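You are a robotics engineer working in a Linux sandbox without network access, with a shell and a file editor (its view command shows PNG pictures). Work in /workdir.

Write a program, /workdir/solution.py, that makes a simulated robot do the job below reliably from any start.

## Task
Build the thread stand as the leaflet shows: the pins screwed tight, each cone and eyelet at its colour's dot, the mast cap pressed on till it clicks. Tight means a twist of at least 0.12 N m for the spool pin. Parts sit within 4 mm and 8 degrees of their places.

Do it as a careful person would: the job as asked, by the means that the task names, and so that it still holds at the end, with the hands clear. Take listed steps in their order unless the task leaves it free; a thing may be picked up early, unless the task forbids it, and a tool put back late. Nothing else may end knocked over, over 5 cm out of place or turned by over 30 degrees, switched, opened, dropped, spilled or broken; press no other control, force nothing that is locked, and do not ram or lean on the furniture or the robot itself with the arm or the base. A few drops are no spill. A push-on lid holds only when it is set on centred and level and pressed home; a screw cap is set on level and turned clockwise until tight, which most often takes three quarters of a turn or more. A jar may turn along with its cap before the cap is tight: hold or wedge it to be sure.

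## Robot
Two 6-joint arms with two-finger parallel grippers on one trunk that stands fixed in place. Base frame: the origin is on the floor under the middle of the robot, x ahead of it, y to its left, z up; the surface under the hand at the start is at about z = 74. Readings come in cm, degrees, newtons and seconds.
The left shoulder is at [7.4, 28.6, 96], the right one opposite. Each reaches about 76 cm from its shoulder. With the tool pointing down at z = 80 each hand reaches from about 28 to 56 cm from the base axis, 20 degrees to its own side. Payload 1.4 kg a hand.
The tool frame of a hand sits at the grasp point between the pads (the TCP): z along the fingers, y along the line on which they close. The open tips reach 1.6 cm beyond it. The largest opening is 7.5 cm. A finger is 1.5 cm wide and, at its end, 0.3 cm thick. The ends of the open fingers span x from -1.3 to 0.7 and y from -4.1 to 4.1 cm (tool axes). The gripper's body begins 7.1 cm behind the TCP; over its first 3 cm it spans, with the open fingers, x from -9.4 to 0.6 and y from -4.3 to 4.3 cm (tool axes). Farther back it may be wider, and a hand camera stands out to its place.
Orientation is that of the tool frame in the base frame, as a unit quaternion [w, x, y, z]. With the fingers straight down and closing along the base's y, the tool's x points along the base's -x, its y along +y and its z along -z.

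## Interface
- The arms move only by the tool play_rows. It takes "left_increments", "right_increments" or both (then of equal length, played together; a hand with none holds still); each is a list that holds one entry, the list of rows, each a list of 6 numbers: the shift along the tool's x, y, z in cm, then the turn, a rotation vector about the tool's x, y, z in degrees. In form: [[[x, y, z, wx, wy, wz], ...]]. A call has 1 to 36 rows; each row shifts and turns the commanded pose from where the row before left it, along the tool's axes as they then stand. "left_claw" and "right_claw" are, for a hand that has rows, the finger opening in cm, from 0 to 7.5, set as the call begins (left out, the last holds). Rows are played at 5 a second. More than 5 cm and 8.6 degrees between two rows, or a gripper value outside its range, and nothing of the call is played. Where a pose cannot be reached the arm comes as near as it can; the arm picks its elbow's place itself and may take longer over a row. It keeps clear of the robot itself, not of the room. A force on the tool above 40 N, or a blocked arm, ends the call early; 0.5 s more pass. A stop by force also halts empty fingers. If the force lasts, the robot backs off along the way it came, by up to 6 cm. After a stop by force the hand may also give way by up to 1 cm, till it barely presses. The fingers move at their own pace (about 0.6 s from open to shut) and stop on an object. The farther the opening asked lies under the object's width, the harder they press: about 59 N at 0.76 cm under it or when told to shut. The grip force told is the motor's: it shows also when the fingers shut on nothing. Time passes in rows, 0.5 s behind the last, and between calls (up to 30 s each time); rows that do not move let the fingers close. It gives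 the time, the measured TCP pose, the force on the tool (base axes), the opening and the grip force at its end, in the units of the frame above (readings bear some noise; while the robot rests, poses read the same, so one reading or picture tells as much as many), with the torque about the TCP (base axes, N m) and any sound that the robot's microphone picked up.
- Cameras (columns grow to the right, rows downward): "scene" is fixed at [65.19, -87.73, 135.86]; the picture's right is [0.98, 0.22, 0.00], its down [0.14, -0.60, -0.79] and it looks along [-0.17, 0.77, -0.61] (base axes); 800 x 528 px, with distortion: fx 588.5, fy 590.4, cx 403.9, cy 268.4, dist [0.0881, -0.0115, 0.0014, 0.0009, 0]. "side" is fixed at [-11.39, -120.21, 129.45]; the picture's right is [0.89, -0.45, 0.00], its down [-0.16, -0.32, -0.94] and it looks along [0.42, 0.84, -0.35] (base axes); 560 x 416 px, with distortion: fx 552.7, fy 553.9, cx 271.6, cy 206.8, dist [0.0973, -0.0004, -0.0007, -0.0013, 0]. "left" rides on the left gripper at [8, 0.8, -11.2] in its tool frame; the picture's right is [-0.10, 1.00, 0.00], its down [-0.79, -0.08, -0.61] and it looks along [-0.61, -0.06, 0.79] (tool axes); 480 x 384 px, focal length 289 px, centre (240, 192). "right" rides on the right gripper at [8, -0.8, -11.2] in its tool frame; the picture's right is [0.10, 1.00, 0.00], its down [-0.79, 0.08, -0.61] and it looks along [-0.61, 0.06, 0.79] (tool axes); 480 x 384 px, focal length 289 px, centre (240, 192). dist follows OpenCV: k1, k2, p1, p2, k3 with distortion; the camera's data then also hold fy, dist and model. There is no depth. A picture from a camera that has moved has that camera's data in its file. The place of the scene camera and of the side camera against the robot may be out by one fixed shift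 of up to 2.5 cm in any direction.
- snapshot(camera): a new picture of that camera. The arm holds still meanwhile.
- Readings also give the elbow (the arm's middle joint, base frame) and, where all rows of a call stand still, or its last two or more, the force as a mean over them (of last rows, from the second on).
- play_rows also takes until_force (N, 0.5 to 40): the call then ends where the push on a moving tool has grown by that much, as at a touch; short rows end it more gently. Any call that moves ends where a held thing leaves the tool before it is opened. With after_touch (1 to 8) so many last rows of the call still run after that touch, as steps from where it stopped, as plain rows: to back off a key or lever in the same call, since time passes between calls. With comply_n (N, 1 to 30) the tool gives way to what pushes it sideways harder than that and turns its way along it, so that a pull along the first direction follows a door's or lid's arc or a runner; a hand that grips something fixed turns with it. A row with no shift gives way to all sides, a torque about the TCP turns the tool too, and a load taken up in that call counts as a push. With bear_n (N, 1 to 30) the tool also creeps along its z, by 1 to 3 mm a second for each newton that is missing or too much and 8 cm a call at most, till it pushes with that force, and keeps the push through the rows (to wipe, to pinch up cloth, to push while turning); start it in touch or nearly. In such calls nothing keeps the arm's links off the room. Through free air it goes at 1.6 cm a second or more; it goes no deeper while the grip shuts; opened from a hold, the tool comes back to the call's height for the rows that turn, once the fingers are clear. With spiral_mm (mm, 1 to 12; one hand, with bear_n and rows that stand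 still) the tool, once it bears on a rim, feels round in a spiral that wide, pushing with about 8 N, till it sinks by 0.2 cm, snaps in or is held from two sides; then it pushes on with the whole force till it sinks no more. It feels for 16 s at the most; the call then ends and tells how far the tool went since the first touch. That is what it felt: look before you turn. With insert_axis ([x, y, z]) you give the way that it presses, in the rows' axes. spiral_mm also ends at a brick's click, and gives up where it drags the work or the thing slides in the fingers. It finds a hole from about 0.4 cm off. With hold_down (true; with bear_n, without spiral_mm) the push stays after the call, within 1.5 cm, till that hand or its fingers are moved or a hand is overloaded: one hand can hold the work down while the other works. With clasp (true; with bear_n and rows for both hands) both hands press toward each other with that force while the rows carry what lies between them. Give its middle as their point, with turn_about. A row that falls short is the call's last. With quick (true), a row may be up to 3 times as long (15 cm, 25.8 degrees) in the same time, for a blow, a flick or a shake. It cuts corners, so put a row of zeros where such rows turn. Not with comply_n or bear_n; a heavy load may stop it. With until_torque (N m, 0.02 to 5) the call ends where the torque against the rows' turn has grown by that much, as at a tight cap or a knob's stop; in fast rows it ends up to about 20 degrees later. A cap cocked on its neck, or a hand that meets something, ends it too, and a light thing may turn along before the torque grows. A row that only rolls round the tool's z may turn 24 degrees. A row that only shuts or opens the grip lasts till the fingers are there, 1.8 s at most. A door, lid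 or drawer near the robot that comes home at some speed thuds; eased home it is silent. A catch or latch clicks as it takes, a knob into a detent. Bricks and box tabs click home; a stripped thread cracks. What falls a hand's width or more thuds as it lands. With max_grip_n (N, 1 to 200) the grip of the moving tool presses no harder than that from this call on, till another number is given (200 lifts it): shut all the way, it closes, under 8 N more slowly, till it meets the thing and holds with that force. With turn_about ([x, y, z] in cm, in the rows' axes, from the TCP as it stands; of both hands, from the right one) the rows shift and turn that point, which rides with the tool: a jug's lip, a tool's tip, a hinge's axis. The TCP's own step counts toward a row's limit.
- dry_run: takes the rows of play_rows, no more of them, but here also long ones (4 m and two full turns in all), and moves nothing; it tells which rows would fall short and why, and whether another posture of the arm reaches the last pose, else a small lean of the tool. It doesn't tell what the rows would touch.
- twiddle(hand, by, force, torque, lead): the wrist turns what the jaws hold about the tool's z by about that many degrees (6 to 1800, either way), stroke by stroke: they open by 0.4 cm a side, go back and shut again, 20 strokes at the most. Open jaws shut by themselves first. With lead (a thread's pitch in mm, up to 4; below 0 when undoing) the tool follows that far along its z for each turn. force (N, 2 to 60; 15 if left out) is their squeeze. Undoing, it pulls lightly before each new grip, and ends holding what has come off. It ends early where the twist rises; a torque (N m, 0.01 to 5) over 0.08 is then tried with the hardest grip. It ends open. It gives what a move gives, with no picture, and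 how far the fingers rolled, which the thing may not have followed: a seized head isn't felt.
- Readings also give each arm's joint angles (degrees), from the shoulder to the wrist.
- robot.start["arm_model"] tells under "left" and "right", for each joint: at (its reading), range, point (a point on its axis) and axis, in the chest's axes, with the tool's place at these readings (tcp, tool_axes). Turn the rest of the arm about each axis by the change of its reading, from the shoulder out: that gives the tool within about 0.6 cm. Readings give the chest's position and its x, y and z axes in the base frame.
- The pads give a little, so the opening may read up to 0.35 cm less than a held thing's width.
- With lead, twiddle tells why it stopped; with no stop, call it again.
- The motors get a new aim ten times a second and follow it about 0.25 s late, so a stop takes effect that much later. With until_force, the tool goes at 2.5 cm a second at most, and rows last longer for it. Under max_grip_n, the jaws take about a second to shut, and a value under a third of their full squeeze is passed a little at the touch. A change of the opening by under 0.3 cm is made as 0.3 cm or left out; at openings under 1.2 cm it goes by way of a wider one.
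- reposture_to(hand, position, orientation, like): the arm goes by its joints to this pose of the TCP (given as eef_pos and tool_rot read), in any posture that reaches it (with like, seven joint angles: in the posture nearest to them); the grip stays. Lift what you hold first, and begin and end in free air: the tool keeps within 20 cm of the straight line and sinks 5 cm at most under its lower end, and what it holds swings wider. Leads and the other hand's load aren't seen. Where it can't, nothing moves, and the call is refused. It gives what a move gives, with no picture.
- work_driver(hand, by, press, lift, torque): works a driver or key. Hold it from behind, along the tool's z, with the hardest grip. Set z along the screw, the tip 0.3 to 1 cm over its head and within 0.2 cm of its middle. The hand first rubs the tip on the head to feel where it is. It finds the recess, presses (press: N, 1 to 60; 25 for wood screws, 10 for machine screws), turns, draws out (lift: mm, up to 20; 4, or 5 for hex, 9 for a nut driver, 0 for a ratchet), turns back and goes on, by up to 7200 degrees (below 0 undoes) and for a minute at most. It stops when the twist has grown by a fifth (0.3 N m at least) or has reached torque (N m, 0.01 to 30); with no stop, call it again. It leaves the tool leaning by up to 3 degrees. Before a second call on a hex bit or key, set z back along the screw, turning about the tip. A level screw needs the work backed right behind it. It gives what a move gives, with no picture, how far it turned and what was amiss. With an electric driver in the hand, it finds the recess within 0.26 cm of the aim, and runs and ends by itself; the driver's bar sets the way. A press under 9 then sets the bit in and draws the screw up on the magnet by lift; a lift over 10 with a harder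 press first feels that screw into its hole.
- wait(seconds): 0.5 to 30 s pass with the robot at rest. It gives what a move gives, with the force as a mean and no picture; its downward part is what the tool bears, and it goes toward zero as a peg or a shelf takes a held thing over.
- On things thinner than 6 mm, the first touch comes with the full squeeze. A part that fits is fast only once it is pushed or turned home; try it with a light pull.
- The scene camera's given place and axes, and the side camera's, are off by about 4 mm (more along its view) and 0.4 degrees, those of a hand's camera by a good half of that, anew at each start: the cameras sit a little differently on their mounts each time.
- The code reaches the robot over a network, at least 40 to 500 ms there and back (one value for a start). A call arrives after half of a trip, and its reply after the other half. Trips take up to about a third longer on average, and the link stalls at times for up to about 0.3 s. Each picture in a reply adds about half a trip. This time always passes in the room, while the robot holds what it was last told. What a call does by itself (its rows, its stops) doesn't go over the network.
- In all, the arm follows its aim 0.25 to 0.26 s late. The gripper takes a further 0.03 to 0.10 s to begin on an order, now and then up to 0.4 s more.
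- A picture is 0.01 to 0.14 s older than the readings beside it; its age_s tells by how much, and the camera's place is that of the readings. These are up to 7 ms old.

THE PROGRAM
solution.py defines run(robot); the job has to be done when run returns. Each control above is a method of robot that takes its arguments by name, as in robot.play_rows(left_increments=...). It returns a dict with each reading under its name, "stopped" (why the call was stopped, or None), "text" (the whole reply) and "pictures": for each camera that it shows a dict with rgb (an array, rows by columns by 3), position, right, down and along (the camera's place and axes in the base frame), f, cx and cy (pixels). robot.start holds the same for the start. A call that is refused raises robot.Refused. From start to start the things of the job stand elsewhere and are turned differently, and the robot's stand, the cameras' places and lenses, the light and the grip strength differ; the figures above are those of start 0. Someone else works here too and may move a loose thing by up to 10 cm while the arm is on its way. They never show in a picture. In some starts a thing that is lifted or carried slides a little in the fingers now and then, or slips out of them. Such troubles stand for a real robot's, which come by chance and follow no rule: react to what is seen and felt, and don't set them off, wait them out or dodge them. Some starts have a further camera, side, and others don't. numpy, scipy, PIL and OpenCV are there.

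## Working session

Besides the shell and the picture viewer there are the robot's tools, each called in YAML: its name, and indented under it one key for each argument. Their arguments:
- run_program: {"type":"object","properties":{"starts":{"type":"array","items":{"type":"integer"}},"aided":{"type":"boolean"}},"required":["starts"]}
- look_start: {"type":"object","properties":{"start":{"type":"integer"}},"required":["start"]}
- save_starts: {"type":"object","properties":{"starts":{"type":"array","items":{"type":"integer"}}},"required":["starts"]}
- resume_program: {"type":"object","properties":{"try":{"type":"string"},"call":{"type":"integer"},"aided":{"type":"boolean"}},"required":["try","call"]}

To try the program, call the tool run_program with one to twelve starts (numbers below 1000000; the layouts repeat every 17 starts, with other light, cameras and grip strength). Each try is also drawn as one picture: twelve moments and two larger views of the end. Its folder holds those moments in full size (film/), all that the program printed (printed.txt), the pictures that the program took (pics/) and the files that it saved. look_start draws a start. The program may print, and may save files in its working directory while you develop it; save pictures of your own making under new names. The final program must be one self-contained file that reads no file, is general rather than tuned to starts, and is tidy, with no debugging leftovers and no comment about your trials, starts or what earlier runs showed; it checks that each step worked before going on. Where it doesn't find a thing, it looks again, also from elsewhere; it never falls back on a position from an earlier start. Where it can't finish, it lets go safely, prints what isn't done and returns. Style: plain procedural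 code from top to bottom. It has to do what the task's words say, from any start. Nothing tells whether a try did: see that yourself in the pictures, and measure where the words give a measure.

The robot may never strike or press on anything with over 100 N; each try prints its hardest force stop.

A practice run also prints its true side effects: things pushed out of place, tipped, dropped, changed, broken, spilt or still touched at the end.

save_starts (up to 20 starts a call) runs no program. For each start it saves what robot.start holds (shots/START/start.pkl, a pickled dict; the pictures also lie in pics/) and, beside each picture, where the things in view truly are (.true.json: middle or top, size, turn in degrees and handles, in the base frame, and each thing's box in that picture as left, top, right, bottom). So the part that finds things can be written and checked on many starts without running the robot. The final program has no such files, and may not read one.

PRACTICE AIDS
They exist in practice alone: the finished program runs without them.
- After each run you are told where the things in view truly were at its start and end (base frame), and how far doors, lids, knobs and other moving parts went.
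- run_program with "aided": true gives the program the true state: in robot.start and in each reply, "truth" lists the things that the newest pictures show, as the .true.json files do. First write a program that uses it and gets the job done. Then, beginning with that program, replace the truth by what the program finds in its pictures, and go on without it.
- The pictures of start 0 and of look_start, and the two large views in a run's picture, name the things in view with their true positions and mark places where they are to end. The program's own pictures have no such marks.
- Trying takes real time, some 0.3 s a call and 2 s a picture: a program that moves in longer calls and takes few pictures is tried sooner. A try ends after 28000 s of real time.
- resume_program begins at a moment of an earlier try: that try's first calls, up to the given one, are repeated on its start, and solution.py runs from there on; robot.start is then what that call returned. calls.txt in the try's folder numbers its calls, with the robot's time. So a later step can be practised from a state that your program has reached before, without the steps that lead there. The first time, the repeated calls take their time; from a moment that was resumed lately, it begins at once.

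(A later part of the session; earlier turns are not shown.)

```bash
cd /workdir && cat src/g_plan.py
```

```text
# ---------------------------------------------------------------- keeping clear

# Balls round the hand (middle in the tool's frame, radius) that must keep off the robot's body.
HAND_BALLS = np.array([[8.9, 0, -13.1, 3.25], [4.8, 0, -14.2, 5.5], [-4.4, 2.26, -5.7, 7.27],
                       [-4.4, -2.26, -5.7, 7.27], [0, 0, 0, 4.75], [-4.4, 0, -16.6, 5]])


def body_gap(hand, q):
    """How far the hand stays from the trunk's beam and from its own arm's column."""
    p = (forward(hand, q) @ np.c_[HAND_BALLS[:, :3], np.ones(6)].T).swapaxes(-1, -2)[..., :3]
    beam = norm(p - np.clip(p, [-20, -42.3, 80.7], [14.45, 42.3, 85.2]))
    column = norm(p - np.clip(p, shoulder(hand) - 11 * Z, shoulder(hand) + 1.6 * Z)) - 3.5
    return (np.minimum(beam, column) - HAND_BALLS[:, 3]).min(-1)


def awkwardness(hand, T):
    """What it costs to stand at a pose: more near the joints' stops, infinite out of reach."""
    q = joints_for(hand, T, 2)
    room, gap = margin(q), body_gap(hand, q)
    cost = (6 / np.maximum(room, 1) + (25 / np.maximum(q[..., 2] - 13.8, 1)) ** 2 + (q[..., 4] / 60) ** 2
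            + (q[..., 5] / 130) ** 2 + .7 * np.maximum(3 - gap, 0))
    return np.where(can_reach(hand, T) & (room > 1.5) & (gap > .8) & (T[..., 1, 3] * SIDE[hand] > -32), cost, np.inf)


def obstacles(*but):
    return np.r_[points_of([p for p in state['parts'] if not any(p is other for other in but)]), state['strange']]


def over_table(T, body):
    return (T[..., 2, :3] @ body[1].reshape(-1, 3).T).min(-1) + T[..., 2, 3] - TABLE


def gaps(hand, q, body, points):
    """How far each piece of the hand and the arm stays from the points, and last how far from the table."""
    T, elbow, bend, wrist, motor = arm_points(hand, q + joint_errors(hand, q))
    balls = np.array([wrist, motor, bend, .75 * bend + .25 * elbow, .5 * bend + .5 * elbow])
    near = np.r_[points[norm(points - (T[:3, 3] + wrist) / 2) < 24], [[0, 0, 0]]]
    inside = body[0][..., :3] @ apply(inv(T), near).T + body[0][..., 3:]
    return np.r_[inside.max(1).min(1), norm(near - balls[:, None]).min(1) - 4.5,
                 min(over_table(T, body), balls[:, 2].min() - 4.5 - TABLE)]


def crowding(hand, T, rise, body, points):
    """What it costs to come straight down to a pose between the points."""
    d = np.min([gaps(hand, joints_for(hand, shifted(T, up * Z)), body, points)
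                for up in np.linspace(0, rise, int(rise / 3) + 1)], 0)
    return np.inf if d.min() < .2 else (np.maximum(1.8 - d, 0) ** 2).sum() / 2


def raised(hand, q, body):
    """The posture with the shoulder drawn back till the hand passes over the loose parts."""
    while over_table(true_tool(hand, q), body) < 15 and q[1] > -40:
        q = q + [0, -2, .7, 0, 0, 0]
    return q


def hoisted(hand, q, body, height):
    """The posture with the hand straight above where it is, so high over the table, if the arm reaches there."""
    T = true_tool(hand, q)
    T = shifted(T, max(height - over_table(T, body), 0) * Z)
    return joints_for(hand, T) if np.isfinite(awkwardness(hand, T)) else q


def route(hand, goal, body, points, laden):
    """A path of joint readings that passes over and between the parts; a load is kept low where it can be."""
    def room(q):
        return min(gaps(hand, q, body, points).min(), body_gap(hand, q) - .5, margin(q) + 1)

    start = joints(hand)
    random = np.random.default_rng(0)
    (a, room_a), (b, room_b) = ((forward(hand, q)[:3, 3], room(q)) for q in (start, goal))
    best = -np.inf, None
    plain = [[]] if norm(a - b) < 10 else []
    plain += [[hoisted(hand, q, body, height) for q in (start, goal)] for height in (4.5, 7.5, 11, 14.5) if laden]
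    for attempt in range(-len(plain), 120):
        vias = [raised(hand, q, body) for q in (start, goal)] if attempt >= 0 else plain[attempt]
        if attempt > 0:
            vias.insert(1, np.mean(vias, 0))
            vias = [q + min(attempt / 20, 1.5) * size * random.normal([0, -3, 3, -2, 0, 0], [6, 7, 9, 9, 5, 5])
                    for q, size in zip(vias, (1, 1.5, 1))]
        stops = [start] + vias + [goal]
        path = [q for p, r in zip(stops, stops[1:]) for q in swing(hand, p, r, 3)]
        spare = 0
        for q, p in zip(path, forward(hand, np.array(path))[:, :3, 3]):
            spare = min(spare, room(q) - min(2.5, room_a + .15 * norm(p - a), room_b + .15 * norm(p - b)))
            if spare < best[0]:
                break
        best = max(best, (spare, path), key=lambda option: option[0])
        if best[0] > -.3:
            break
    return best[1]


def lift(hand, height):
    """Goes up; where the arm can't go straight up, it slants in the plane between its fingers."""
    T, path = told(hand), []
    for up in np.linspace(0, height, int(np.ceil(height / 1.5)) + 1)[1:]:
        slants = np.array(sorted(np.linspace(-1, 1, 21), key=abs))
        poses = shifted(T, up * (Z + np.outer(slants, np.cross(T[:3, 1], Z))))
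        postures = joints_for(hand, poses)
        room = np.minimum(margin(postures) - 2, body_gap(hand, postures)) * can_reach(hand, poses)
        if room.max() < .4:
            break
        path.append(postures[np.argmax(room >= .4)])
    play(hand, path)


def holding(part):
    return abs(width(part['hand']) - part['grasp']['across']) < .2 * part['grasp']['across'] + .2


def travel(hand, T, part=None, claw=None):
    """Goes to a pose by a clear way, with the part that the hand holds, if any."""
    for other in SIDE:
        if other != hand and state['busy'] == other:
            travel(other, parking(other))
    body = hand_body(max(width(hand), claw or 0), part)
    for _ in range(3):
        state['told'][hand], state['busy'] = read_pose(hand), hand
        path = route(hand, joints_for(hand, T), body, obstacles(part), part is not None)
        away = len(path) // 2 * (claw == 0 and width(hand) > .5)          # fingers shut only when well away
        if play(hand, path[:away]) and play(hand, path[away:], claw) or part and not holding(part):
            break
        lift(hand, 3)


# ---------------------------------------------------------------- choosing how to move a part

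SPOTS = np.array([[x, y, TABLE] for x in np.arange(26, 62, 4.5) for y in np.arange(-45, 46, 4.5)])


def holds_of(kind):
    return [(hand, g) for hand in SIDE for g in GRASPS[kind]]


def turns_of(kind):
    return pose(R=rot(Z, np.array(SPINS[kind])))


def rise_over(kind, P, T):
    """How far the hand rises from T to have its tips well over a part at P."""
    return np.maximum(apply(P, SKINS[kind])[:, 2].max() + 3.5 - T[..., 2, 3], 4.5)


def hold_costs(kind, P, shifts=np.zeros((1, 3)), rise=None):
    """The costs of holding a part at shifts of a pose: by shift, by hand and grasp, and by spin."""
    costs = np.full((len(shifts), 2 * len(GRASPS[kind]), len(SPINS[kind])), np.inf, np.float32)
    for k, (hand, g) in enumerate(holds_of(kind)):
        T = P @ turns_of(kind) @ g['pose']
        usable = (abs(T[:, 2, 1]) < (.4 if P[2, 2] > .9 else .1)) & (over_table(shifted(T, shifts[0]), g['body']) > .3)
        if usable.any():
            T = T[usable]
            up = np.outer(rise_over(kind, P, T) if rise is None else np.full(len(T), rise), Z)
            low, high = (awkwardness(hand, (pose(shifts)[:, None] @ A).reshape(-1, 4, 4)) for A in (T, shifted(T, up)))
            costs[:, k, usable] = (g['cost'] + .7 * low + .5 * high).reshape(len(shifts), -1)
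    return costs


def free_places(part, points, shunned):
    """Poses at which a part can be laid down for a while, their tolls and their costs of holding."""
    kind = part['kind']
    if kind not in state['lays']:
        rests = rests_of(kind, 2)[::1 + (kind != 'guide')]
        state['lays'][kind] = (np.concatenate([shifted(rest, SPOTS) for rest in rests]),
                               np.concatenate([hold_costs(kind, rest, SPOTS) for rest in rests]))
    places, costs = state['lays'][kind]
    edge = cv2.distanceTransform((state['table'] & ~shunned).astype(np.uint8), cv2.DIST_L2, 5) * CELL
    cells = ((places[:, :2, :3] @ SKINS[kind][::3].T + places[:, :2, 3:]).swapaxes(1, 2) - GRID[0, 0, :2]) / CELL
    room = cv2.remap(np.minimum(edge - .5, distance_map(points)).astype(np.float32),
                     cells[..., ::-1].astype(np.float32), None, cv2.INTER_LINEAR).min(1)
    unsteady = np.where(places[:, 2, 2] < .9, 2, dict(tube=4, extension=20).get(kind, 0))
    tolls = 4 + .6 * np.maximum(5 - room, 0) + unsteady + norm(places[:, :2, 3] - centre(part)[:2]) / 40
    return places[room > 1.5], tolls[room > 1.5], costs[room > 1.5]


def best_chain(costs, tolls, ends):
    """The cheapest moves (from, hold, to) from place 0 to one of the ends, and their cost."""
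    total, came = np.r_[0, np.full(len(costs) - 1, np.inf)], np.zeros((len(costs), 2), int)
    for _ in range(4):
        lifted = total[:, None] + costs
        laid = lifted.min(0) + costs + tolls[:, None]
        hold, better = laid.argmin(1), laid.min(1) < total
        came[better] = np.c_[lifted.argmin(0)[hold], hold][better]
        total = np.minimum(total, laid.min(1))
    chain, place = [], ends[total[ends].argmin()]
    cost = total[place]
    while place and cost < np.inf:
        chain.insert(0, (*came[place], place))
        place = came[place][0]
    return chain, cost


def plan_move(part, seat=None, rise=0.0, hold=None, shunned=np.False_):
    """The next move of a part on its way to a seat, by way of free places where one grasp can't do it.

    With no seat the part only goes to a free place outside the shunned cells of the table.
    """
    kind, points = part['kind'], obstacles(part)
    holds, turns = holds_of(kind), turns_of(kind)
    places, tolls, costs = free_places(part, points, shunned)
    places, tolls = np.r_[[part['pose'], part['pose'] if seat is None else seat], places], np.r_[0, 0, tolls]
    costs = np.r_[hold_costs(kind, places[0]), hold_costs(kind, places[1], rise=rise), costs] + 1.5
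    for k, (hand, g) in enumerate(holds):
        if seat is None or hold and not (hand == hold[0] and g is hold[1]) or kind == 'cap' and g['cost'] >= 2:
            costs[1, k] = np.inf
        if 'held' in part:
            costs[0, k] = 0 if hand == part['hand'] and g is part['grasp'] else np.inf
    least, checked = costs.min(2), {(0, k, 0) for k in range(len(holds)) if 'held' in part}
    while True:
        chain, cost = best_chain(least, tolls, np.arange(2, len(places)) if seat is None else np.array([1]))
        stances = {(n, k, costs[n, k].argmin()) for a, k, b in chain for n in (a, b)}
        if stances <= checked:
            break
        for n, k, spin in stances - checked:
            T = places[n] @ turns[spin] @ holds[k][1]['pose']
            up = rise if n == 1 else rise_over(kind, places[n], T)
            plate = .6 * (points[:, 2:] < TABLE + 1.7) * (n == 0)          # the very tips may touch the base's plate
            costs[n, k, spin] += crowding(holds[k][0], T, up, holds[k][1]['body'], points - plate * Z) - 1.5
            least[n, k] = costs[n, k].min()
        checked |= stances
    if not chain:
        return dict(cost=np.inf)
    _, k, n = chain[0]
    return dict(cost=cost, part=part, hand=holds[k][0], grasp=holds[k][1], last=len(chain) == 1,
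                turn=turns[costs[0, k].argmin()], place=places[n] @ turns[costs[n, k].argmin()])
```

```bash
cd /workdir && sed -n 1,330p src/h_do.py
```

```text
# ---------------------------------------------------------------- looking for a part again

def survey(hand, shift=(0, 0, 0)):
    """Pictures of the hand's half of the table."""
    return [watch(hand, np.array([x, y * SIDE[hand], TABLE]) + shift, distance, tilt)
            for x, y, tilt, distance in ((32, 45, -3, 36), (44, 38, 8, 38), (58, 54, 24, 42), (66, 33, 26, 42),
                                         (64, 8, 26, 42), (46, 6, 10, 38), (31, -4, -6, 36), (32, 22, -6, 36))]


def watch(hand, target, distance, tilt, aside=0):
    """A picture of a place, taken as nearly as wished as the arm and the room allow."""
    options = [(aim(hand, target, distance + d, .6 * bearing(hand, target) + aside + a, tilt + t),
                abs(d) / 2 + abs(a) / 10 + abs(t) / 3)
               for d in (-6, 0, 6, 12) for a in (-30, 0, 30) for t in range(-12, 49, 6)]
    poses = np.array([T for T, _ in options])
    costs = np.array([cost for _, cost in options]) + .3 * awkwardness(hand, poses)
    body, points = hand_body(0), obstacles()
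    for i in np.argsort(costs)[:np.isfinite(costs).sum()]:
        if over_table(poses[i], body) > 15 and gaps(hand, joints_for(hand, poses[i]), body, points).min() > 2.5:
            travel(hand, poses[i], claw=0)
            break
    return look(hand)


def look_down_on(hand, p, distance, aside=0):
    return watch(hand, p, distance, np.clip(norm(p[:2] - shoulder(hand)[:2]) - 32, -5, 40), aside)


def views_around(p):
    hands = [hand for hand in SIDE if p[1] * SIDE[hand] > -8]
    return [look_down_on(hand, p, 34, aside)
            for hand in hands for aside in ((0,), (-30, 30))[len(hands) == 1]]


def without(view, parts):
    """A view in which the edges of the base and of the given parts are wiped out."""
    known = np.zeros(view['mask'].shape, np.uint8)
    for u, v in marks(view, BASE, inv(view['eye']) @ state['base']['pose'])[1].astype(int):
        cv2.circle(known, (u, v), 4, 1, -1)
    for p in parts:
        known |= silhouette(view, SHAPES[p['kind']], inv(view['eye']) @ p['pose'], 3)
    steel = (known == 0) & ~silhouette(view, BASE, inv(view['eye']) @ state['base']['pose'], 4)
    return dict(view, directions=edge_directions(view) * (known == 0)[..., None], grey=greyness(view) * steel)


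def off_plate(points):
    """How far points lie, in plan, outside the base's plate."""
    return norm(np.maximum(abs(apply(inv(state['base']['pose']), points)[..., :2]) - [14.4, 4.13], 0)) - 2


def supported(part):
    """How well a part rests on the base's plate, or on its edge, without floating or sinking in: from 0 to 1."""
    points = points_of([part])[:-1]
    over = points[off_plate(points) < 0, 2] - TABLE - 1.6
    return np.clip(1.6 - 2 * abs(over.min(initial=9)), 0, 1)


def hanging(views, kind, place):
    """The likeliest way in which a holder or a cone hangs, too high or askew, on the pin at a place on the base."""
    seat = state['base']['pose'] @ pose(place)
    views, ups = best_views(views, seat[:3, 3] + 5 * Z, 4) or views[:1], np.outer(np.arange(0, 7, .25), Z)
    leaning = [seat] + [seat @ pose(R=rot(Z, a) @ rot(X, tilt)) for a in range(0, 360, 20) for tilt in (7, 14, 21)]
    scores = np.array([rating([on_edges(view, SHAPES[kind], T, ups) for view in views]) for T in leaning])
    k, up = np.unravel_index(scores.argmax(), scores.shape)
    P = locate(views, SHAPES[kind], shifted(leaning[k], ups[up]), [.4, .4, .3, 4, 4, 0])[0]
    return dict(kind=kind, pose=P, score=.85 * likeness(views, kind, P), hanging=True)


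def spot(part, views, allowed, least):
    """Finds a part on the allowed cells of the table or on the base's plate. Tells whether it is seen well enough."""
    kind, others = part['kind'], [p for p in state['parts'] if p is not part and p is not state['base']]
    bare, wiped = bare_table(views, state['bare']), [without(view, others) for view in views]
    to_plate = off_plate(GRID)
    on_plate = to_plate < .3
    top = (state['table'] | state['bare']) & WITHIN_REACH
    free = allowed & top & (distance_map(points_of(others)) > .5)
    if kind == 'guide':
        found = find_guide(wiped, top & ~on_plate & (distance_map(points_of(others)) > .5))
    else:
        taken = cv2.dilate((~bare).astype(np.uint8), np.ones((3, 3))) > 0
        found = candidates(wiped, kind, rests_of(kind, 3), free & taken & ~on_plate, 14)
        for p in found if kind == 'pin' else []:
            p['score'] *= standing_free(p, others + [state['base']], bare)
        lying = [rest for rest in rests_of(kind, 3) if abs(rest[2, 2]) < .5 and SKINS[kind][:, 2].max() > 7]
        leaning = [pose(R=rot(np.cross(rest[:3, 2], Z), tip)) @ rest for rest in lying for tip in (-11, 11)]
        for rests, level, cells in ((rests_of(kind, 3), 1.6, to_plate < 2.5), (leaning, .85, (to_plate > 0) & (to_plate < 5))):
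            found += [dict(p, score=.85 * p['score'] * supported(p)) for p in candidates(wiped, kind, rests, free & cells, 6, level)]
    for p in found:
        p['score'] *= (np.mean(apart(p, others) < .7) < .3) * top[distance_map(points_of([p])) < .6].mean() ** 3
    if kind in IN_RACK:
        for rack in find_rack(views, allowed & top)[:1]:
            P = rack['pose'] @ IN_RACK[kind]
            found.append(dict(kind=kind, pose=P, rack=rack['pose'], score=1.3 * likeness(best_views(views, P[:3, 3], 6), kind, P)))
    if kind in SLIDES_FROM:
        found += [hanging(views, kind, place) for place in SEATS[kind] if built('pin', place) and not built(kind, place)]
    for p in found:
        if 'colour' in part:
            p['score'] *= min(1, 2 * painted(views, kind, p['pose'], part['colour']))
        p['score'] *= .6 ** sum(norm(centre(p) - place) < 1 for place in part.get('missed', []))
        p['score'] *= .75 if part['pose'].any() and norm((centre(p) - centre(part))[:2]) > 16 else 1
    best = max(found, key=lambda p: p['score'], default=dict(score=0))
    note('spot', kind, [(centre(p).round(1).tolist(), round(float(p['pose'][2, 2]), 1), round(float(p['score']), 2)) for p in sorted(found, key=lambda p: -p['score'])[:3]])
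    if best['score'] < least:
        return False
    if kind == 'cap':
        seeing, foot = best_views(views, centre(best), 3), centre(best) - .9 * Z
        ways = [locate(seeing, CAP, shifted(rest, foot), [.3, .3, .05, 0, 0, 8 * (abs(rest[2, 2]) < .5)], .5) for rest in rests_of(kind, 3)]
        best['pose'] = max(ways, key=lambda way: way[1] * right_way_round(seeing, way[0]))[0]
        note('cap', sorted([(round(float(m * right_way_round(seeing, P)), 2), round(float(m), 2), round(P[2, 2]), round(heading(P[:3, 2]))) for P, m in ways])[-4:])
    part.update(pose=best['pose'], spotted=True, racked='rack' in best, hanging='hanging' in best)
    if part['racked'] and not loose('rack'):
        state['parts'].append(dict(kind='rack', racked=True))
    for p in state['parts']:
        if part['racked'] and p.get('racked'):
            p['pose'] = best['rack'] @ IN_RACK.get(p['kind'], np.eye(4))
    return True


def seek(part):
    """Looks for a part that is not where it was thought to be: near by, and then everywhere."""
    views = views_around(centre(part)) if part['pose'].any() else []
    if views and spot(part, views, norm((GRID - centre(part))[..., :2]) < 14, .28):
        return
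    for shift in ((0, 0, 0), (5, -8, 0)):
        views += [view for hand in SIDE for view in survey(hand, shift)]
        if spot(part, views, WITHIN_REACH, .16):
            return
    raise RuntimeError(f"the {part['kind']} can't be found")


def stand(target=None):
    """The shape of what is built, in the base's frame. With a target, all else only hides things."""
    return sum((posed(SHAPES[p['kind']], p['seat'], target is None or p is target)
                for p in state['parts'] if 'seat' in p), [])


def fix(part, seat):
    part.update(seat=seat, pose=state['base']['pose'] @ seat)


def move_stand(B):
    state['base']['pose'] = upright(*B[:2, 3], heading(B[:, 0]))
    for part in [p for p in state['parts'] if 'seat' in p]:
        fix(part, part['seat'])


def see_stand(view, guess, search, in_front=()):
    return locate([view], stand() + list(in_front), guess, np.array([.5, .5, .15, .3, .3, 1.3]) * search, search)


def find_stand():
    """Measures anew where the base stands."""
    guess = state['base']['pose']
    for attempt in range(3):
        views = views_around(guess[:3, 3]) if attempt < 2 else survey('left') + survey('right')
        guess = (attempt and find_base(views) or [guess])[0]
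        seen = [see_stand(view, guess, 2.5) for view in best_views(views, guess[:3, 3], 3)]
        seen = [see_stand(view, B, 1) for view, (B, _) in zip(best_views(views, guess[:3, 3], 3), seen)]
        note('stand', [(untwist(inv(guess) @ B).round(2).tolist(), round(float(m), 2)) for B, m in seen])
        seen = [B for B, match in seen if match > .6]
        if seen:
            return move_stand(np.mean(seen, 0))
    raise RuntimeError("the base can't be found")


# ---------------------------------------------------------------- handling parts

def let_go(part, rise):
    hand = part['hand']
    grip(hand, max(part['grasp']['across'], width(hand)) + 1.4)
    del part['held']
    state['told'][hand] = read_pose(hand)
    lift(hand, rise)


def dropped(part):
    """Tells whether the hand has lost its part; if so, the part is looked for."""
    if holding(part):
        return False
    below = here(part['hand']) @ part['held']
    note('DROPPED', part['kind'], below[:3, 3], F(part['hand']))
    part['pose'] = shifted(below, (TABLE - below[2, 3]) * Z)
    let_go(part, 7)
    seek(part)
    return True


def reach_down(move):
    """Looks at a part from above and lowers the open hand round it. Tells whether it was where it was thought to be."""
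    part, hand, g = move['part'], move['hand'], move['grasp']
    kind, G = part['kind'], move['turn'] @ g['pose']
    above = shifted(part['pose'] @ G, rise_over(kind, part['pose'], part['pose'] @ G) * Z)
    _, down, along = apply(inv(above @ state['mount'][hand]), part['pose'][:3, 3])
    views = [] if down > -.55 * along or kind == 'base' else [look_down_on(hand, centre(part), 26)]
    travel(hand, above, claw=g['opening'])
    views.append(look(hand))
    turn = dict(base=2, guide=6).get(kind, 6 * (part['pose'][2, 2] < .9))
    P, match = locate(views, SHAPES[kind], part['pose'], [.6, .6, .12, 0, 0, turn], 2)
    note('take', kind, hand, len(views), untwist(inv(part['pose']) @ P)[[0, 1, 2, 4, 5]], match, likeness(views, kind, P))
    off = norm((P - part['pose'])[:2, 3])
    least = .2 if part.pop('spotted', False) and off < .6 else .3
    if likeness(views, kind, P) < least or part.get('racked') and off > 1.2:
        part.setdefault('missed', []).append(centre(part))
        find_stand() if kind == 'base' else seek(part)
        return False
    part['pose'] = shifted(P, (part['pose'] - P)[2, 3] * Z)
    if off > 1.2 or not np.isfinite(awkwardness(hand, P @ G)):
        return False
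    T = P @ G
    straight(hand, shifted(T, 1.8 * Z), step=1.5)
    settle(hand, shifted(T, 1.8 * Z), .1)
    straight(hand, shifted(T, -.2 * Z * (g['across'] < 1)), step=.7)
    held = inv(here(hand)) @ P @ move['turn']
    part.update(hand=hand, grasp=g, held=shifted(held, -(held @ g['pose'])[1, 3] * Y), missed=[], racked=False)
    note(' down', (here(hand) - T)[:3, 3], F(hand))
    return True


def take(move):
    """Picks a part up. Tells whether that worked; if not, the part's place has been looked up anew."""
    if not reach_down(move):
        return False
    squeeze(move['hand'], SQUEEZE[move['part']['kind']])
    if holding(move['part']):
        lift(move['hand'], 8 if move['part'].pop('hanging', False) else 4.5)
    return not dropped(move['part'])


def look_in_hand(part):
    """Measures how a part lies in the hand, where it may have slid or pivoted. Gives the picture and the match."""
    view, C, kind = look(part['hand']), tool_in_camera(part['hand']), part['kind']
    shape, T = (HELD_GUIDE if kind == 'guide' else SHAPES[kind]), view['eye'] @ C
    axis = part['held'][:3, 2] * [1, 0, 1] / norm(part['held'][::2, 2])
    A = pose(R=np.c_[np.cross(Y, axis), Y, axis])

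    def refine(held):
        x, match, _ = fit([(view, shape, lambda x: C @ A @ twist(x) @ inv(A) @ held)],
                          [.25, .08, .15, 1.5, 3, 1.5], 5)
        return match, A @ twist(x) @ inv(A) @ held

    match, held = refine(part['held'])
    if match < .65:
        slides = np.array([(x, 0, z) for x in np.arange(-1.6, 1.7, .1) for z in np.arange(-1.6, 1.7, .1)])
        pivoted = [twist([0, 0, 0, 0, a, 0]) @ part['held'] for a in range(-40, 41, 4)]
        scores = np.array([rating([on_edges(view, shape, T @ H, slides @ T[:3, :3].T)]) for H in pivoted])
        scores *= 1 - .05 * norm(slides) ** 2
        others = [refine(shifted(pivoted[k], slides[scores[k].argmax()])) for k in np.argsort(-scores.max(1))[:4]]
        other = max(others, key=lambda option: option[0])
        if other[0] > max(match + .15, .6):
            match, held = other
    note(' held', untwist(held @ inv(part['held'])), match)
    if match > .3:
        part['held'] = held
    return view


def fits_at(part, T):
    """Whether the hand that holds a part can stand at T."""
    hand = part['hand']
    return (np.isfinite(awkwardness(hand, T))
            and gaps(hand, joints_for(hand, T), hand_body(width(hand)), obstacles(part)).min() > -.2)


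def set_down(move):
    part, hand, P = move['part'], move['hand'], move['place']
    T = P @ move['grasp']['pose']
    travel(hand, shifted(T, 3.5 * Z), part)
    if not dropped(part):
        look_in_hand(part)
        if fits_at(part, P @ inv(part['held'])):
            T = P @ inv(part['held'])
        T = shifted(T, (points_of([dict(part, pose=P)])[:-1, 2].min()
                        - apply(T @ part['held'], SKINS[part['kind']])[:, 2].min()) * Z)
        straight(hand, shifted(T, 1.5 * Z), step=1)
        straight(hand, shifted(T, -.2 * Z), step=.5)
        note(' set', (here(hand) - T)[:3, 3], F(hand))
        straight(hand, shifted(T, (here(hand) - T)[2, 3] * Z))
        part['pose'] = P
        let_go(part, rise_over(part['kind'], P, T))


def loose(*kinds):
    return [p for p in state['parts'] if p['kind'] in kinds and 'seat' not in p]


def put_aside(parts, keep_off=np.zeros((0, 3)), by=0):
    """Moves the first of the parts that can be moved to a free place, clear by so much of the points keep_off."""
    for part in parts:
        move = plan_move(part, shunned=distance_map(np.r_[keep_off, [[0, 0, 0]]]) < by)
        if move['cost'] < np.inf:
            note('aside', part['kind'], move['cost'], centre(part), move['place'][:3, 3])
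            if 'held' in part or take(move):
                set_down(move)
            return
    raise RuntimeError('there is no room to work')


def make_room(part, seat):
    """Clears away a neighbour of a part that can't be got at, or of its seat."""
    ends = [part, dict(part, pose=seat)]
    near = sorted((p for p in loose(*MOVABLE) if p is not part), key=lambda p: apart(p, ends).min())
    put_aside([p for p in near if apart(p, ends).min() < 12], points_of(ends)[:-1], 12)


def fetch(parts, seat, rise, hold=None):
    """Gets one of the parts into a hand in a way that suits its seat, and tells the move that is left."""
    doubtful = list(parts)
    for _ in range(16):
        move = min((plan_move(part, seat, rise, hold) for part in parts), key=lambda m: m['cost'])
        if move['cost'] == np.inf:
            seek(doubtful.pop()) if doubtful else make_room(parts[0], seat)
            continue
        note('move', move['cost'], move['last'], centre(move['part']).round(), move['place'][:3, 3].round(), round(np.degrees(np.arccos(-move['grasp']['pose'][2, 2]))))
        if take(move):
            if move['last']:
                return move
            set_down(move)
    raise RuntimeError(f"the {parts[0]['kind']} could not be picked up")


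# ---------------------------------------------------------------- drawing the base nearer

def overreach(B):
    """By how much the farthest stud or the socket lies beyond the reach at which they can be worked on."""
    places = apply(B, np.r_[STUDS, [SOCKET]])[:, :2]
    return (np.min([norm(places - shoulder(hand)[:2]) for hand in SIDE], 0) - [61, 61, 61, 61, 58.5]).max()
```

```bash
cd /workdir && sed -n 331,640p src/h_do.py
```

```text
def best_pull():
    """The best hand, grasp and way in which to draw the base, and the parts that are in that way."""
    base, B, best = state['base'], state['base']['pose'], (np.inf,)
    things = [(p, points_of([p])[:-1]) for p in loose(*SHAPES)] + [(dict(kind=None), state['strange'])]
    costs = hold_costs('base', B, rise=3)[0, :, 0]
    fitted = points_of([p for p in state['parts'] if 'seat' in p and p is not base])
    for k in np.flatnonzero(np.isfinite(costs)):
        hand, g = holds_of('base')[k]
        costs[k] += crowding(hand, B @ g['pose'], 9, g['body'], fitted)
    for k in np.argsort(costs)[:min(14, np.isfinite(costs).sum())]:
        hand, g = holds_of('base')[k]
        for aside in (-20, 0, 20):
            way = -rot(Z, bearing(hand, apply(B, SOCKET)) + aside)[:, 0] * min(overreach(B) + 2.5, 7)
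            stages = [shifted(B, share * way) for share in (0, .5, 1)]
            swept = cKDTree(np.concatenate([apply(P, SKINS['base'])[:, :2] for P in stages]))
            postures = [joints_for(hand, P @ g['pose']) for P in stages]
            in_way = [p for p, points in things if len(points) and (
                swept.query(points[:, :2])[0].min() < 2.2
                or min(gaps(hand, q, g['body'], points)[:-1].min() for q in postures) < 1)]
            cost = (costs[k] + awkwardness(hand, stages[2] @ g['pose']) + abs(aside) / 20 + 1.5 * overreach(stages[2])
                    + sum(2 if p['kind'] in MOVABLE else np.inf for p in in_way))
            if cost < best[0]:
                best = cost, hand, g, way, in_way
    return best


def draw_base(allowance):
    """Draws the base toward an arm, eased off the table by its socket, till all of it is within reach."""
    base = state['base']
    for _ in range(16):
        cost, *pull = best_pull() if overreach(base['pose']) > allowance else [np.inf]
        if cost == np.inf:
            return
        hand, g, way, in_way = pull
        note('pull', cost, hand, g['across'], way, [p['kind'] for p in in_way], overreach(base['pose']))
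        if in_way:
            length = (overreach(base['pose']) + 9) / norm(way)
            put_aside(in_way, np.concatenate([points_of([base]) + share * way for share in np.linspace(0, length, 4)]), 1)
        elif reach_down(dict(part=base, hand=hand, grasp=g, turn=np.eye(4))):
            T = here(hand)
            squeeze(hand, SQUEEZE['base'])
            if holding(base) and straight(hand, shifted(T, 2.4 * Z), step=.6):
                note(' lifted', (here(hand) - T)[:3, 3], F(hand))
                straight(hand, shifted(T, way + 2.4 * Z), step=.5)
            note(' pulled', (here(hand) - T)[:3, 3], F(hand))
            if holding(base):
                straight(hand, shifted(T, (here(hand) - T)[:3, 3] * [1, 1, 0]), step=.5)
                base['pose'] = shifted(base['pose'], (here(hand) - T)[:3, 3] * [1, 1, 0])
            let_go(base, 5)
            find_stand()
            report(base)


# ---------------------------------------------------------------- screwing

def best_stroke(seat, *but):
    """The worth, the hand, the grasp and the headings, clockwise, with which a nut is best turned at its seat."""
    headings, points, best = np.arange(175, -180, -5), obstacles(*but), (-np.inf,)
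    for hand in SIDE:
        for g in NUT_GRASPS:
            poses = pose(seat[:3, 3] + .3 * Z, rot(Z, headings)) @ g['pose']
            cost = np.maximum(awkwardness(hand, poses), awkwardness(hand, shifted(poses, Z)))
            postures = joints_for(hand, poses)
            bent = postures[:, 2] > min(41, postures[cost < 7, 2].max(initial=0) - 12)      # a straight arm is too stiff
            fine = [easy and gaps(hand, q, g['body'], points).min() > .5 for q, easy in zip(postures, bent & (cost < 7))]
            for run in np.split(np.arange(len(headings)), np.flatnonzero(np.diff(fine)) + 1):
                worth = min(5 * (len(run) - 1), 190) - 20 * g['cost'] - 10 * np.mean(cost[run])
                if fine[run[0]] and len(run) > 10 and worth > best[0]:
                    easy = run[(cost + awkwardness(hand, shifted(poses, 3 * Z)))[run[:-min(len(run) - 3, 18)]].argmin()]
                    best = worth, hand, g, headings[run[0]], headings[easy], headings[run[-1]]
    if len(best) == 1:
        raise RuntimeError('a stud is out of reach')
    return best


def arc(hand, axis, G, start, end, step=7.5):
    """The path of a tool that holds a thing by G and turns it about an upright axis."""
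    return list(joints_for(hand, pose(axis, rot(Z, np.linspace(start, end, int(abs(end - start) / step) + 2)[1:])) @ G))


def start_thread(part, T, last):
    """Sets the nut on its stud and turns it. Tells whether a light pull then fails to lift it."""
    hand, P, G = part['hand'], T @ part['held'], inv(part['held'])
    start = heading(P[:, 0])
    end = max(last, start - 110)
    straight(hand, shifted(T, .1 * Z), step=.5)
    note(' on', (here(hand) - T)[:3, 3], F(hand))
    play(hand, arc(hand, P[:3, 3] + .2 * Z, G, start, end))
    low = here(hand)
    note(' turn', (here(hand) @ inv(G) - P)[:3, 3], F(hand))
    straight(hand, shifted(told(hand), 1.7 * Z), step=.4)
    note(' pull', (here(hand) @ inv(G) - P)[:3, 3], F(hand))
    if (here(hand) - low)[2, 3] < .75:
        straight(hand, shifted(told(hand), -1.35 * Z), step=.4)
        return True
    play(hand, arc(hand, P[:3, 3] + 2.2 * Z, G, end, start))
    return False


def turn_nut(part, seat, first, easy, last):
    """Turns a started nut stroke by stroke, till the twist rises and the fingers slip, or they go astray."""
    hand, g, felt = part['hand'], part['grasp'], part['felt']
    axis, G = seat.copy(), g['pose']
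    stops = np.linspace(first, last, int(np.ceil((first - last) / 60)) + 1)
    limit = max(part['turned'] + 500, 2650)

    def at_nut():
        return axis + max(.55 - part['turned'] / 3600, 0) * Z           # the thread's pitch is a millimetre

    def swing_back(to):
        grip(hand, g['opening'])
        state['told'][hand] = read_pose(hand)
        now = first + 20 - (first + 20 - heading((here(hand) @ inv(G))[:, 0])) % 360
        play(hand, arc(hand, at_nut(), G, now, to, 16), quick=True)

    def turn(start, end):
        if not (holding(part) and play(hand, arc(hand, at_nut(), G, start, end)) and holding(part)):
            return False
        part['turned'] += start - end
        felt.append(state['reply'][hand + '_wrist_torque'][2])
        if part['turned'] > 1650:
            rises = np.sort(felt)[::-1] - np.median(felt[:25])
            part['slack'] = not (rises[9] > .095 or rises[3] > .13 or rises[1] > .13 and rises[0] > .2)
        across = here(hand)[:3, 1] * [1, 1, 0]
        axis[:] += .3 * across * (across @ ((here(hand) @ inv(G))[:3, 3] - axis)) * (start - end > 20)
        return part['slack'] and part['turned'] < limit and norm(axis - seat) < .45

    going = True
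    while going:
        swing_back(first)
        settle(hand, pose(at_nut(), rot(Z, first)) @ G, .1)
        squeeze(hand, SQUEEZE['pin'])
        halts = np.sort(np.r_[stops, stops[1:] + 12])[::-1] if part['turned'] + first - last > 1750 else stops
        going = all(turn(start, end) for start, end in zip(halts, halts[1:]))
    note(' felt', part['turned'], axis - seat, (100 * np.array(felt)).round().astype(int).tolist(), F(hand))
    swing_back(easy)


def turn_on(part):
    """Takes a fresh look at a pin that is started but slack, grips it anew and turns it on."""
    find_stand()
    draw_base(1.5)
    _, hand, g, *stroke = best_stroke(part['pose'], part)
    note('stroke again', hand, g['cost'] * 15, *stroke)
    seat = part['pose'][:3, 3]
    T = pose(seat, rot(Z, stroke[1])) @ g['pose']
    travel(hand, shifted(T, rise_over('pin', part['pose'], T) * Z), claw=g['opening'])
    straight(hand, shifted(T, 3 * Z), step=1.5)
    shift = seen_shift(look(hand), state['base'], seat)
    straight(hand, shifted(T, shift + 2.6 * Z), step=.7)
    straight(hand, shifted(T, shift + .6 * Z), step=.7)
    part.update(hand=hand, grasp=g, held=inv(g['pose']))
    turn_nut(part, seat + shift, *stroke)
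    let_go(part, rise_over('pin', part['pose'], T))


# ---------------------------------------------------------------- fitting parts

# For each kind: the height over its seat at which it meets its partner, from which it is lined up,
# and at which to feel whether it goes on.
ENTRIES = dict(pin=(.9, 3, ()), holder=(6.6, 7.8, (5.6, 4.5, 3.4, 2.3, 1.1, -.2)),
               cone=(6.3, 7.5, (5.2, 3.1, 1.5, -.2)), tube=(2.8, 4, (1.9, -.2)),
               extension=(2.4, 3.6, (1.5, -.3)), guide=(2.2, 3.3, (1.4, .6, -.3)), cap=(.8, 2, (-.1,)))
SLIDES_FROM = dict(holder=4.5, cone=3.1)        # from here on these find their seats by their own weight
# Aims round the place that the picture shows: along the camera's view, in which it tells least, across, and turned.
TRIES = ((0, 0, 0), (0, 0, 0), (-.16, 0, 0), (.16, 0, 0), (-.32, 0, 0), (.32, 0, 0), (0, .14, 0), (0, -.14, 0),
         (.08, 0, 8), (.08, 0, -8), (-.08, 0, 8), (-.08, 0, -8), (-.16, .15, 0), (.16, -.15, 0), (-.16, -.15, 0),
         (.16, .15, 0), (-.48, 0, 0), (.48, 0, 0), (0, 0, 15), (0, 0, -15))


def seen_shift(view, target, point, part=None):
    """How far from where it is thought to be a picture shows a point of the target, past the part in the hand."""
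    B = state['base']['pose']
    in_front = posed(SHAPES[part['kind']], inv(B) @ true_tool(view['hand'], view['q']) @ part['held'], False) if part else []
    seen, match = see_stand(view, B, 1, in_front)
    seen = seen if match > .35 else B
    closer, fine = locate([view], stand(target) + in_front, seen, [.15, .15, .1, 0, 0, 0], reaches=(5, 4, 2.5, 1.5))
    note(' target', apply(seen @ inv(B), point) - point, match, apply(closer @ inv(B), point) - point, fine)
    return apply((closer if fine > .4 else seen) @ inv(B), point) - point


def line_up(part, target, P):
    """The tool's pose that puts a held part at P, as seen from just above. None if the part has slid too far."""
    hand, (entry, rise, _) = part['hand'], ENTRIES[part['kind']]
    for _ in range(3):
        view = look_in_hand(part)
        T = shifted(P, seen_shift(view, target, P[:3, 3] + entry * Z, part)) @ inv(part['held'])
        if not fits_at(part, T) or part['kind'] == 'cap' and T[2, 2] > -.55:
            return None
        off = untwist(inv(here(hand)) @ shifted(T, rise * Z))
        if norm(off[:3]) < .7 and norm(off[3:]) < 4:
            break
        straight(hand, shifted(T, rise * Z), step=1)
    return T


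def slide_down(hand, T, levels):
    """Lowers the tool level by level over T; tells the last level that it reached before anything held it up."""
    reached = np.inf
    for z in levels:
        straight(hand, shifted(T, z * Z), step=.4)
        if height_over(hand, T) > max(z, 0) + .65:
            note('  BLOCKED', z, (here(hand) - T)[:3, 3], height_over(hand, T), F(hand)[:14])
            break
        reached = z
    return reached


def press_home(hand, T):
    """Pushes straight down at T, harder and harder. Tells whether a click was heard."""
    for _ in range(30):
        lower = joints_for(hand, shifted(T, (height_over(hand, T) - .4) * Z))
        through = play(hand, [inverse(hand, state['told'][hand]) + .8 * (lower - loaded_joints(hand))])
        note('  press', (true_tool(hand, loaded_joints(hand)) - T)[:3, 3], F(hand)[:14])
        if any(sound in str(state['reply'].get('heard')) for sound in ('snap', 'click')):
            return True
        if not through or state['reply'][hand + '_wrist_force'][2] > 34:
            break
    return False


def engage(part, target, P, stroke):
    """Tries a held part on its target till it goes on. Gives the tool's pose at the seat, or None."""
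    hand, kind = part['hand'], part['kind']
    entry, rise, levels = ENTRIES[kind]
    for along, across, turn in TRIES:
        T = line_up(part, target, P @ upright(0, 0, turn, 0)) if holding(part) else None
        if T is None:
            if turn:
                continue
            break
        T = shifted(T, along * np.cross(T[:3, 1], Z) + across * T[:3, 1])
        straight(hand, shifted(T, (entry + .45) * Z), step=.5)
        settle(hand, shifted(T, (entry + .45) * Z), .08)
        if kind == 'pin':
            home = start_thread(part, T, stroke[-1])
        else:
            home = slide_down(hand, T, levels) <= SLIDES_FROM.get(kind, 0) and (kind != 'cap' or press_home(hand, T))
        if home and holding(part):
            return T
        straight(hand, shifted(T, rise * Z), step=.7)


def sits(part):
    """Looks whether a part sits in its place, and whether the base has stayed where it was."""
    p, B = centre(part), state['base']['pose']
    tilt = np.clip(norm(p[:2] - shoulder(part['hand'])[:2]) - 27, 15, 40)
    for aside in (0, 30, -30):
        view = watch(part['hand'], (p + B[:3, 3]) / 2 if p[2] < 90 else p - 4 * Z, 32, tilt, aside)
        seen, match = see_stand(view, B, 1)
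        P, fine = locate([view], stand(part), seen, [.15, .15, .4, 0, 0, 0])
        note(' sits', untwist(inv(B) @ seen)[[0, 1, 2, 5]], match, (P - seen)[:3, 3], fine)
        if match < .45 or norm((seen - B)[:2, 3]) > .6:
            find_stand()
        elif match > .7 and abs(heading((inv(B) @ seen)[:, 0])) > .6:
            move_stand(seen)
        B = state['base']['pose']
        if fine > (.35 if part['kind'] in ('pin', 'holder', 'guide') else .5):
            return True
    return False


def put_on(parts, target, place):
    """Fits one of the parts on the target, at a place on the base, and checks that it is there."""
    kind = parts[0]['kind']
    for _ in range(8):
        if target is state['base']:
            draw_base(1.5)
        seat, rise, hold, stroke = state['base']['pose'] @ pose(place), ENTRIES[kind][1], None, None
        if kind == 'pin':
            found = best_stroke(seat)
            hold, stroke = found[1:3], found[3:]
            note('stroke', hold[0], hold[1]['cost'] * 15, *stroke)
        move = fetch(parts, seat, rise, hold)
        part, hand = move['part'], move['hand']
        P = pose(seat[:3, 3], rot(Z, stroke[1])) if stroke else move['place']
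        travel(hand, shifted(P, rise * Z) @ inv(part['held']), part)
        T = engage(part, target, P, stroke)
        if T is None and (holding(part) or kind not in SLIDES_FROM or norm((here(hand) @ part['held'] - P)[:2, 3]) > 1):
            if not dropped(part):
                put_aside([part])
            find_stand()
            continue
        if stroke:
            part.update(slack=True, turned=0, felt=[])
            turn_nut(part, (T @ part['held'])[:3, 3], *stroke)
        elif T is not None:
            straight(hand, shifted(T, max(height_over(hand, T) - .1, 0) * Z), step=.7)
        let_go(part, rise_over(kind, P, P @ inv(part['held'])))
        fix(part, pose(place))
        for rounds_left in range(8, -1, -1):
            if not sits(part):
                break
            if not (part.get('slack') and rounds_left):
                report(part)
                return
            turn_on(part)
        del part['seat']
        seek(part)
    raise RuntimeError(f'the {kind} would not go on')
```

```bash
cd /workdir && cat src/i_job.py
```

```text
# ---------------------------------------------------------------- the job

def map_table(views):
    """Notes where the parts and the free table are, and what else stands in the way."""
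    coloured = table_coloured(views, state['base'])
    bare = bare_table(views, coloured & (GRID[..., 0] > 38) & (abs(GRID[..., 1]) < 48))
    parts = find_parts(views, state['base'], bare)
    for rack in [p for p in parts if p['kind'] == 'full_rack']:
        rack.update(kind='rack', racked=True)
        parts += [dict(kind=kind, pose=rack['pose'] @ T, racked=True) for kind, T in IN_RACK.items()]
    cones = [p for p in parts if p['kind'] == 'cone']
    shares = [[painted(best_views(views, centre(p), 4), 'cone', p['pose'], c) for c in COLOURS] for p in cones]
    for i, j in zip(*linear_sum_assignment(np.reshape(shares, (-1, 4)), maximize=True)):
        cones[i]['colour'] = COLOURS[j]
    state['parts'] = parts
    away = distance_map(points_of(parts))
    foreign = cv2.blur((~coloured & (away > 1.5)).astype(np.float32), (13, 13)) > .45
    state['bare'] = bare & ~foreign
    table = (state['bare'] | (away < 3) & spanned(bare)) & (GRID[..., 0] > min(centre(p)[0] for p in parts) - 2.5)
    disc = cv2.getStructuringElement(cv2.MORPH_ELLIPSE, (17, 17))          # bridges the edges of shadows
    state['table'] = (cv2.morphologyEx(table.astype(np.uint8), cv2.MORPH_CLOSE, disc, borderValue=0) > 0) & ~foreign
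    known = state['table'] | (away < 4.5) & ~foreign
    inside = cv2.distanceTransform((~known).astype(np.uint8), cv2.DIST_L2, 5) * CELL
    odd = (inside > 1) & (GRID[..., 0] > 55)
    state['strange'] = (GRID + np.minimum(1.6 * inside, 30)[..., None] * Z)[::2, ::2][odd[::2, ::2]]


def get_bearings():
    """Calibrates the arms on the base and maps the table."""
    fingers, views = {}, []
    for hand in SIDE:
        travel(hand, parking(hand))
        fingers[hand] = max((measure_fingers(hand) for _ in range(2)), key=lambda m: m[1])
    for shift in ((0, 0, 0), (5, -8, 0), (5, 8, 0)):
        views += [view for hand in SIDE for view in survey(hand, shift)]
        found = find_base(views)
        if found:
            break
    else:
        raise RuntimeError("the base can't be found")
    base, sightings = found[0], [found[1]]
    base = calibrate(fingers, sightings, bundle(fingers, sightings, base))
    views += [view for view, _ in sightings[1:]]
    for view in views:
        view['eye'] = true_camera(view['hand'], view['q'])
    sightings = [(view, measure_base(view, base, 1)) for view in views
                 if in_sight(view, [apply(base, SKINS['base'])]).mean() > .7]
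    state['base'] = dict(kind='base', pose=bundle(fingers, sightings, base), seat=np.eye(4))
    note('fingers', [round(m[1], 2) for m in fingers.values()], 'sightings', np.array([m[1] for _, m in sightings]))
    for hand in SIDE:
        note(hand, state['arm'][hand]['error'][:11], np.std([untwist(inv(pose(base[:3, 3])) @ true_camera(hand, v['q']) @ m[0] @ inv(state['base']['pose']) @ pose(base[:3, 3])) for v, m in sightings if v['hand'] == hand and m[1] > .7], 0))
    for view in views:
        view['eye'] = true_camera(view['hand'], view['q'])
    map_table(views)
    if len(state['parts']) < 18:
        map_table([view for hand in SIDE for view in survey(hand, (5, -8, 0))] + [view for view, _ in sightings])
    for kind, places in SEATS.items():
        for colour in COLOURS[:len(places)]:
            if sum(p.get('colour', colour) == colour for p in loose(kind)) < (1 if kind == 'cone' else len(places)):
                part = dict(kind=kind, pose=np.zeros((4, 4)), **dict(colour=colour) if kind == 'cone' else {})
                seek(part)
                state['parts'].append(part)


def built(kind, place):
    """The part of a kind that sits at a place on the base, if any."""
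    return next((p for p in state['parts'] if p['kind'] == kind and 'seat' in p
                 and norm((p['seat'][:3, 3] - place)[:2]) < 1), None)


def build():
    """Fits the parts in the leaflet's order: the hardest stud first, else the handiest part."""
    for kind, under in dict(pin=None, holder='pin', cone='pin', tube=None, extension='tube', guide='extension',
                            cap='extension').items():
        while True:
            jobs = [([p for p in loose(kind) if p.get('colour', colour) == colour], built(under, place) or state['base'], place)
                    for colour, place in zip(COLOURS, SEATS[kind]) if not built(kind, place)]
            if not jobs:
                break
            if kind == 'pin':
                jobs.sort(key=lambda job: best_stroke(state['base']['pose'] @ pose(job[2]))[0])
            if kind == 'cone':
                jobs.sort(key=lambda job: plan_move(job[0][0], state['base']['pose'] @ pose(job[2]), 7.5)['cost'])
            put_on(*jobs[0])


def clear_hands():
    """Lays down or lets go of what a hand still holds, and takes both hands away from the work."""
    for part in [p for p in state['parts'] if 'held' in p]:
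        try:
            put_aside([part])
        except (RuntimeError, state['robot'].Refused):
            if 'held' in part:
                let_go(part, 8)
    if state['busy']:
        travel(state['busy'], parking(state['busy']))


def run(robot):
    begin(robot)
    try:
        get_bearings()
        draw_base(0)
        build()
    except (RuntimeError, robot.Refused) as trouble:
        print('Stopped:', trouble)
    clear_hands()
    left = [f'{count} x {kind}' for kind, places in SEATS.items()
            if (count := sum(not built(kind, place) for place in places))]
    left += ['a pin is not felt to be tight'] * any(p.get('slack') for p in state['parts'])
    print('Not done: ' + ', '.join(left) if left else 'The thread stand is built.')
```

```bash
cd /workdir && cat sv.sh tl.sh p19.py | head -60; grep -l crack runs/*/notes.txt runs/*/calls.txt 2>/dev/null | head; grep -n "spot\|MAPPED\|take pin" runs/046_start77/notes.txt | head -30 | cut -c1-220
```

```text
#!/bin/bash
# summary view: only the unusual lines. sv.sh RUN_startN
cat /workdir/runs/$1*/notes.txt | sed -E 's/ +/ /g; s/\[ /[/g; s/ \]/]/g; s/([ [-])0\./\1./g; s/np.float64//g; s/array//g' | awk '/^ felt/{n=length($0); print substr($0,1,32) " ... " substr($0,n-95); next} {print}' | grep -E "${G:-^(DONE|MAPPED|INJECT|spot|stand|aside|pull|DROP|stroke|Trace|Runt| !!| felt| pull)}" | cut -c1-${W:-150}
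#!/bin/bash
# tl.sh RUN_startN pattern count : lines from the last DONE matching the pattern on
cat /workdir/runs/$1*/notes.txt | sed -E 's/np.float64//g; s/array//g; s/ +/ /g; s/\[ /[/g; s/ \]/]/g; s/([ [(-])0\./\1./g; s/ M=\[[^]]*\]?//' | awk -v p="$2" '$0~"^DONE "p{n=0} {a[n++]=$0} END{for(i=0;i<n;i++)print a[i]}' | awk '/^ \[[0-9]+ /{split($0,w," "); printf "%s ", w[1] "]"; next} {print}' | cut -c1-${W:-170} | sed -n "${3:-1,40}p"
from q30 import *
import dev
ims=[]; R=[os.path.basename(d) for p in sys.argv[2:] for d in sorted(glob.glob(f'runs/{p}'))]
for run in R:
    L=load(run); n=next(i for i,e in enumerate(L) if e['parts']); set_state(run,L[n]); old=list(state['parts'])
    V=[view_of(e,True) for e in L[:n] if e['tag']!='measure_fingers']
    for v in V: v['eye']=true_camera(v['hand'],v['q'])
    state['base']=dict(kind='base',pose=old[0]['pose'],seat=np.eye(4)); t=time.time()
    if sys.argv[1]=='fast': dev.find_parts=lambda *a:[dict(p) for p in old]
    map_table(V); new=state['parts']
    odd=lambda A,B:[(p['kind'],centre(p).round().tolist(),round(float(p.get('score',0)),2)) for p in A if not any(q['kind']==p['kind'] and norm(centre(p)-centre(q))<1.2 for q in B)]
    print(run,len(old),len(new),'gone',odd(old,new),'new',odd(new,old),f'{time.time()-t:.0f}s',flush=True)
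    im=np.zeros(GRID.shape[:2]+(3,),np.uint8)
    im[state['bare']]=(60,60,120); im[state['table']]=(90,90,90); im[state['bare']&state['table']]=(180,180,180)
    im[distance_map(points_of(state['parts']))<.4]=(0,160,0); im[distance_map(state['strange'])<.4]=(0,0,200)
    im=cv2.resize(im[::-1,::-1],None,fx=1.5,fy=1.5,interpolation=0); cv2.putText(im,run[-2:],(4,205),0,.6,(0,255,255),1); ims.append(im)
ims+=[ims[0]*0]*(-len(ims)%4)
cv2.imwrite('v/a.png',np.vstack([np.hstack(ims[i:i+4]) for i in range(0,len(ims),4)]))
4:MAPPED 18 160.60
8:take pin left 1 [-0.11 -0.01  0.01 -0.1   0.01] 0.81 0.74
15:take pin left 2 [ 0.33  0.13 -0.05  0.   -0.  ] 0.58 0.53
29:take pin left 1 [-0.04 -0.02 -0.14  0.62 -0.08] 0.50 0.76
36:take pin right 1 [ 0.33 -0.02 -0.01 -0.    0.  ] 0.88 0.59
50:take pin left 1 [ 0.23  0.01  0.1  -6.12  0.75] 0.71 0.77
57:take pin right 1 [ 0.13 -0.25 -0.01 -0.   -0.  ] 0.87 0.56
71:take pin right 1 [  1.64  -0.12  -0.99 -10.42   1.28] 0.36 0.42
72:spot pin [([51.0, -27.5, 75.6], -0.3, 0.08), ([53.0, -27.4, 75.6], -0.3, 0.07), ([50.8, -27.5, 76.4], -0.1, 0.06)]
73:spot pin [([42.0, -4.0, 74.8], -0.1, 0.29), ([41.9, -3.1, 74.8], -0.1, 0.14), ([43.7, -0.6, 75.6], 0.1, 0.12)]
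76:take pin right 1 [ 0.03  0.01  0.18  2.33 -0.29] 0.68 0.78
83:take pin right 1 [ 1.54  1.21  0.   -0.   -0.  ] 0.02 0.02
84:spot pin [([42.9, -27.4, 77.9], 1.0, 0.46), ([44.9, -25.8, 74.8], -0.1, 0.18), ([44.9, -27.9, 74.8], -0.1, 0.17)]
87:take pin right 1 [-0.18  0.02 -0.   -0.    0.  ] 0.77 0.45
```

```bash
cd /workdir && python3 -c "import pyflakes; print(pyflakes.__version__)"; python3 -c "import pycodestyle"; python3 --version; awk 'length>120{print FILENAME": "FNR": "length}' src/[a-w]_*.py | head -60; ls runs/046_start77 | head -50; df -h /workdir | tail -1
```

```text
Python 3.13.15
src/c_vis.py: 36: 123
src/e_parts.py: 96: 129
src/f_find.py: 92: 121
src/f_find.py: 108: 122
src/f_find.py: 182: 130
src/h_do.py: 88: 127
src/h_do.py: 89: 133
src/h_do.py: 95: 131
src/h_do.py: 97: 121
src/h_do.py: 104: 172
src/h_do.py: 109: 140
src/h_do.py: 111: 164
src/h_do.py: 201: 122
src/h_do.py: 315: 168
src/h_do.py: 368: 122
src/h_do.py: 394: 121
src/h_do.py: 395: 121
src/h_do.py: 504: 125
src/i_job.py: 53: 239
src/i_job.py: 78: 128
calls.txt
film
film.png
log.pkl
notes.txt
pics
printed.txt
s1058.9.pkl
s1417.6.pkl
s1464.9.pkl
s1508.7.pkl
s1548.3.pkl
s160.6.pkl
s1740.9.pkl
s1793.3.pkl
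s1835.8.pkl
s1879.4.pkl
s1928.0.pkl
s1972.4.pkl
s2013.8.pkl
s2051.9.pkl
s2103.2.pkl
s499.5.pkl
s778.6.pkl
solution.py
/dev/vda        252G  6.3G   75G   8% /Traceback (most recent call last):
  File "<string>", line 1, in <module>
    import pyflakes; print(pyflakes.__version__)
    ^^^^^^^^^^^^^^^
ModuleNotFoundError: No module named 'pyflakes'
Traceback (most recent call last):
  File "<string>", line 1, in <module>
    import pycodestyle
ModuleNotFoundError: No module named 'pycodestyle'
```

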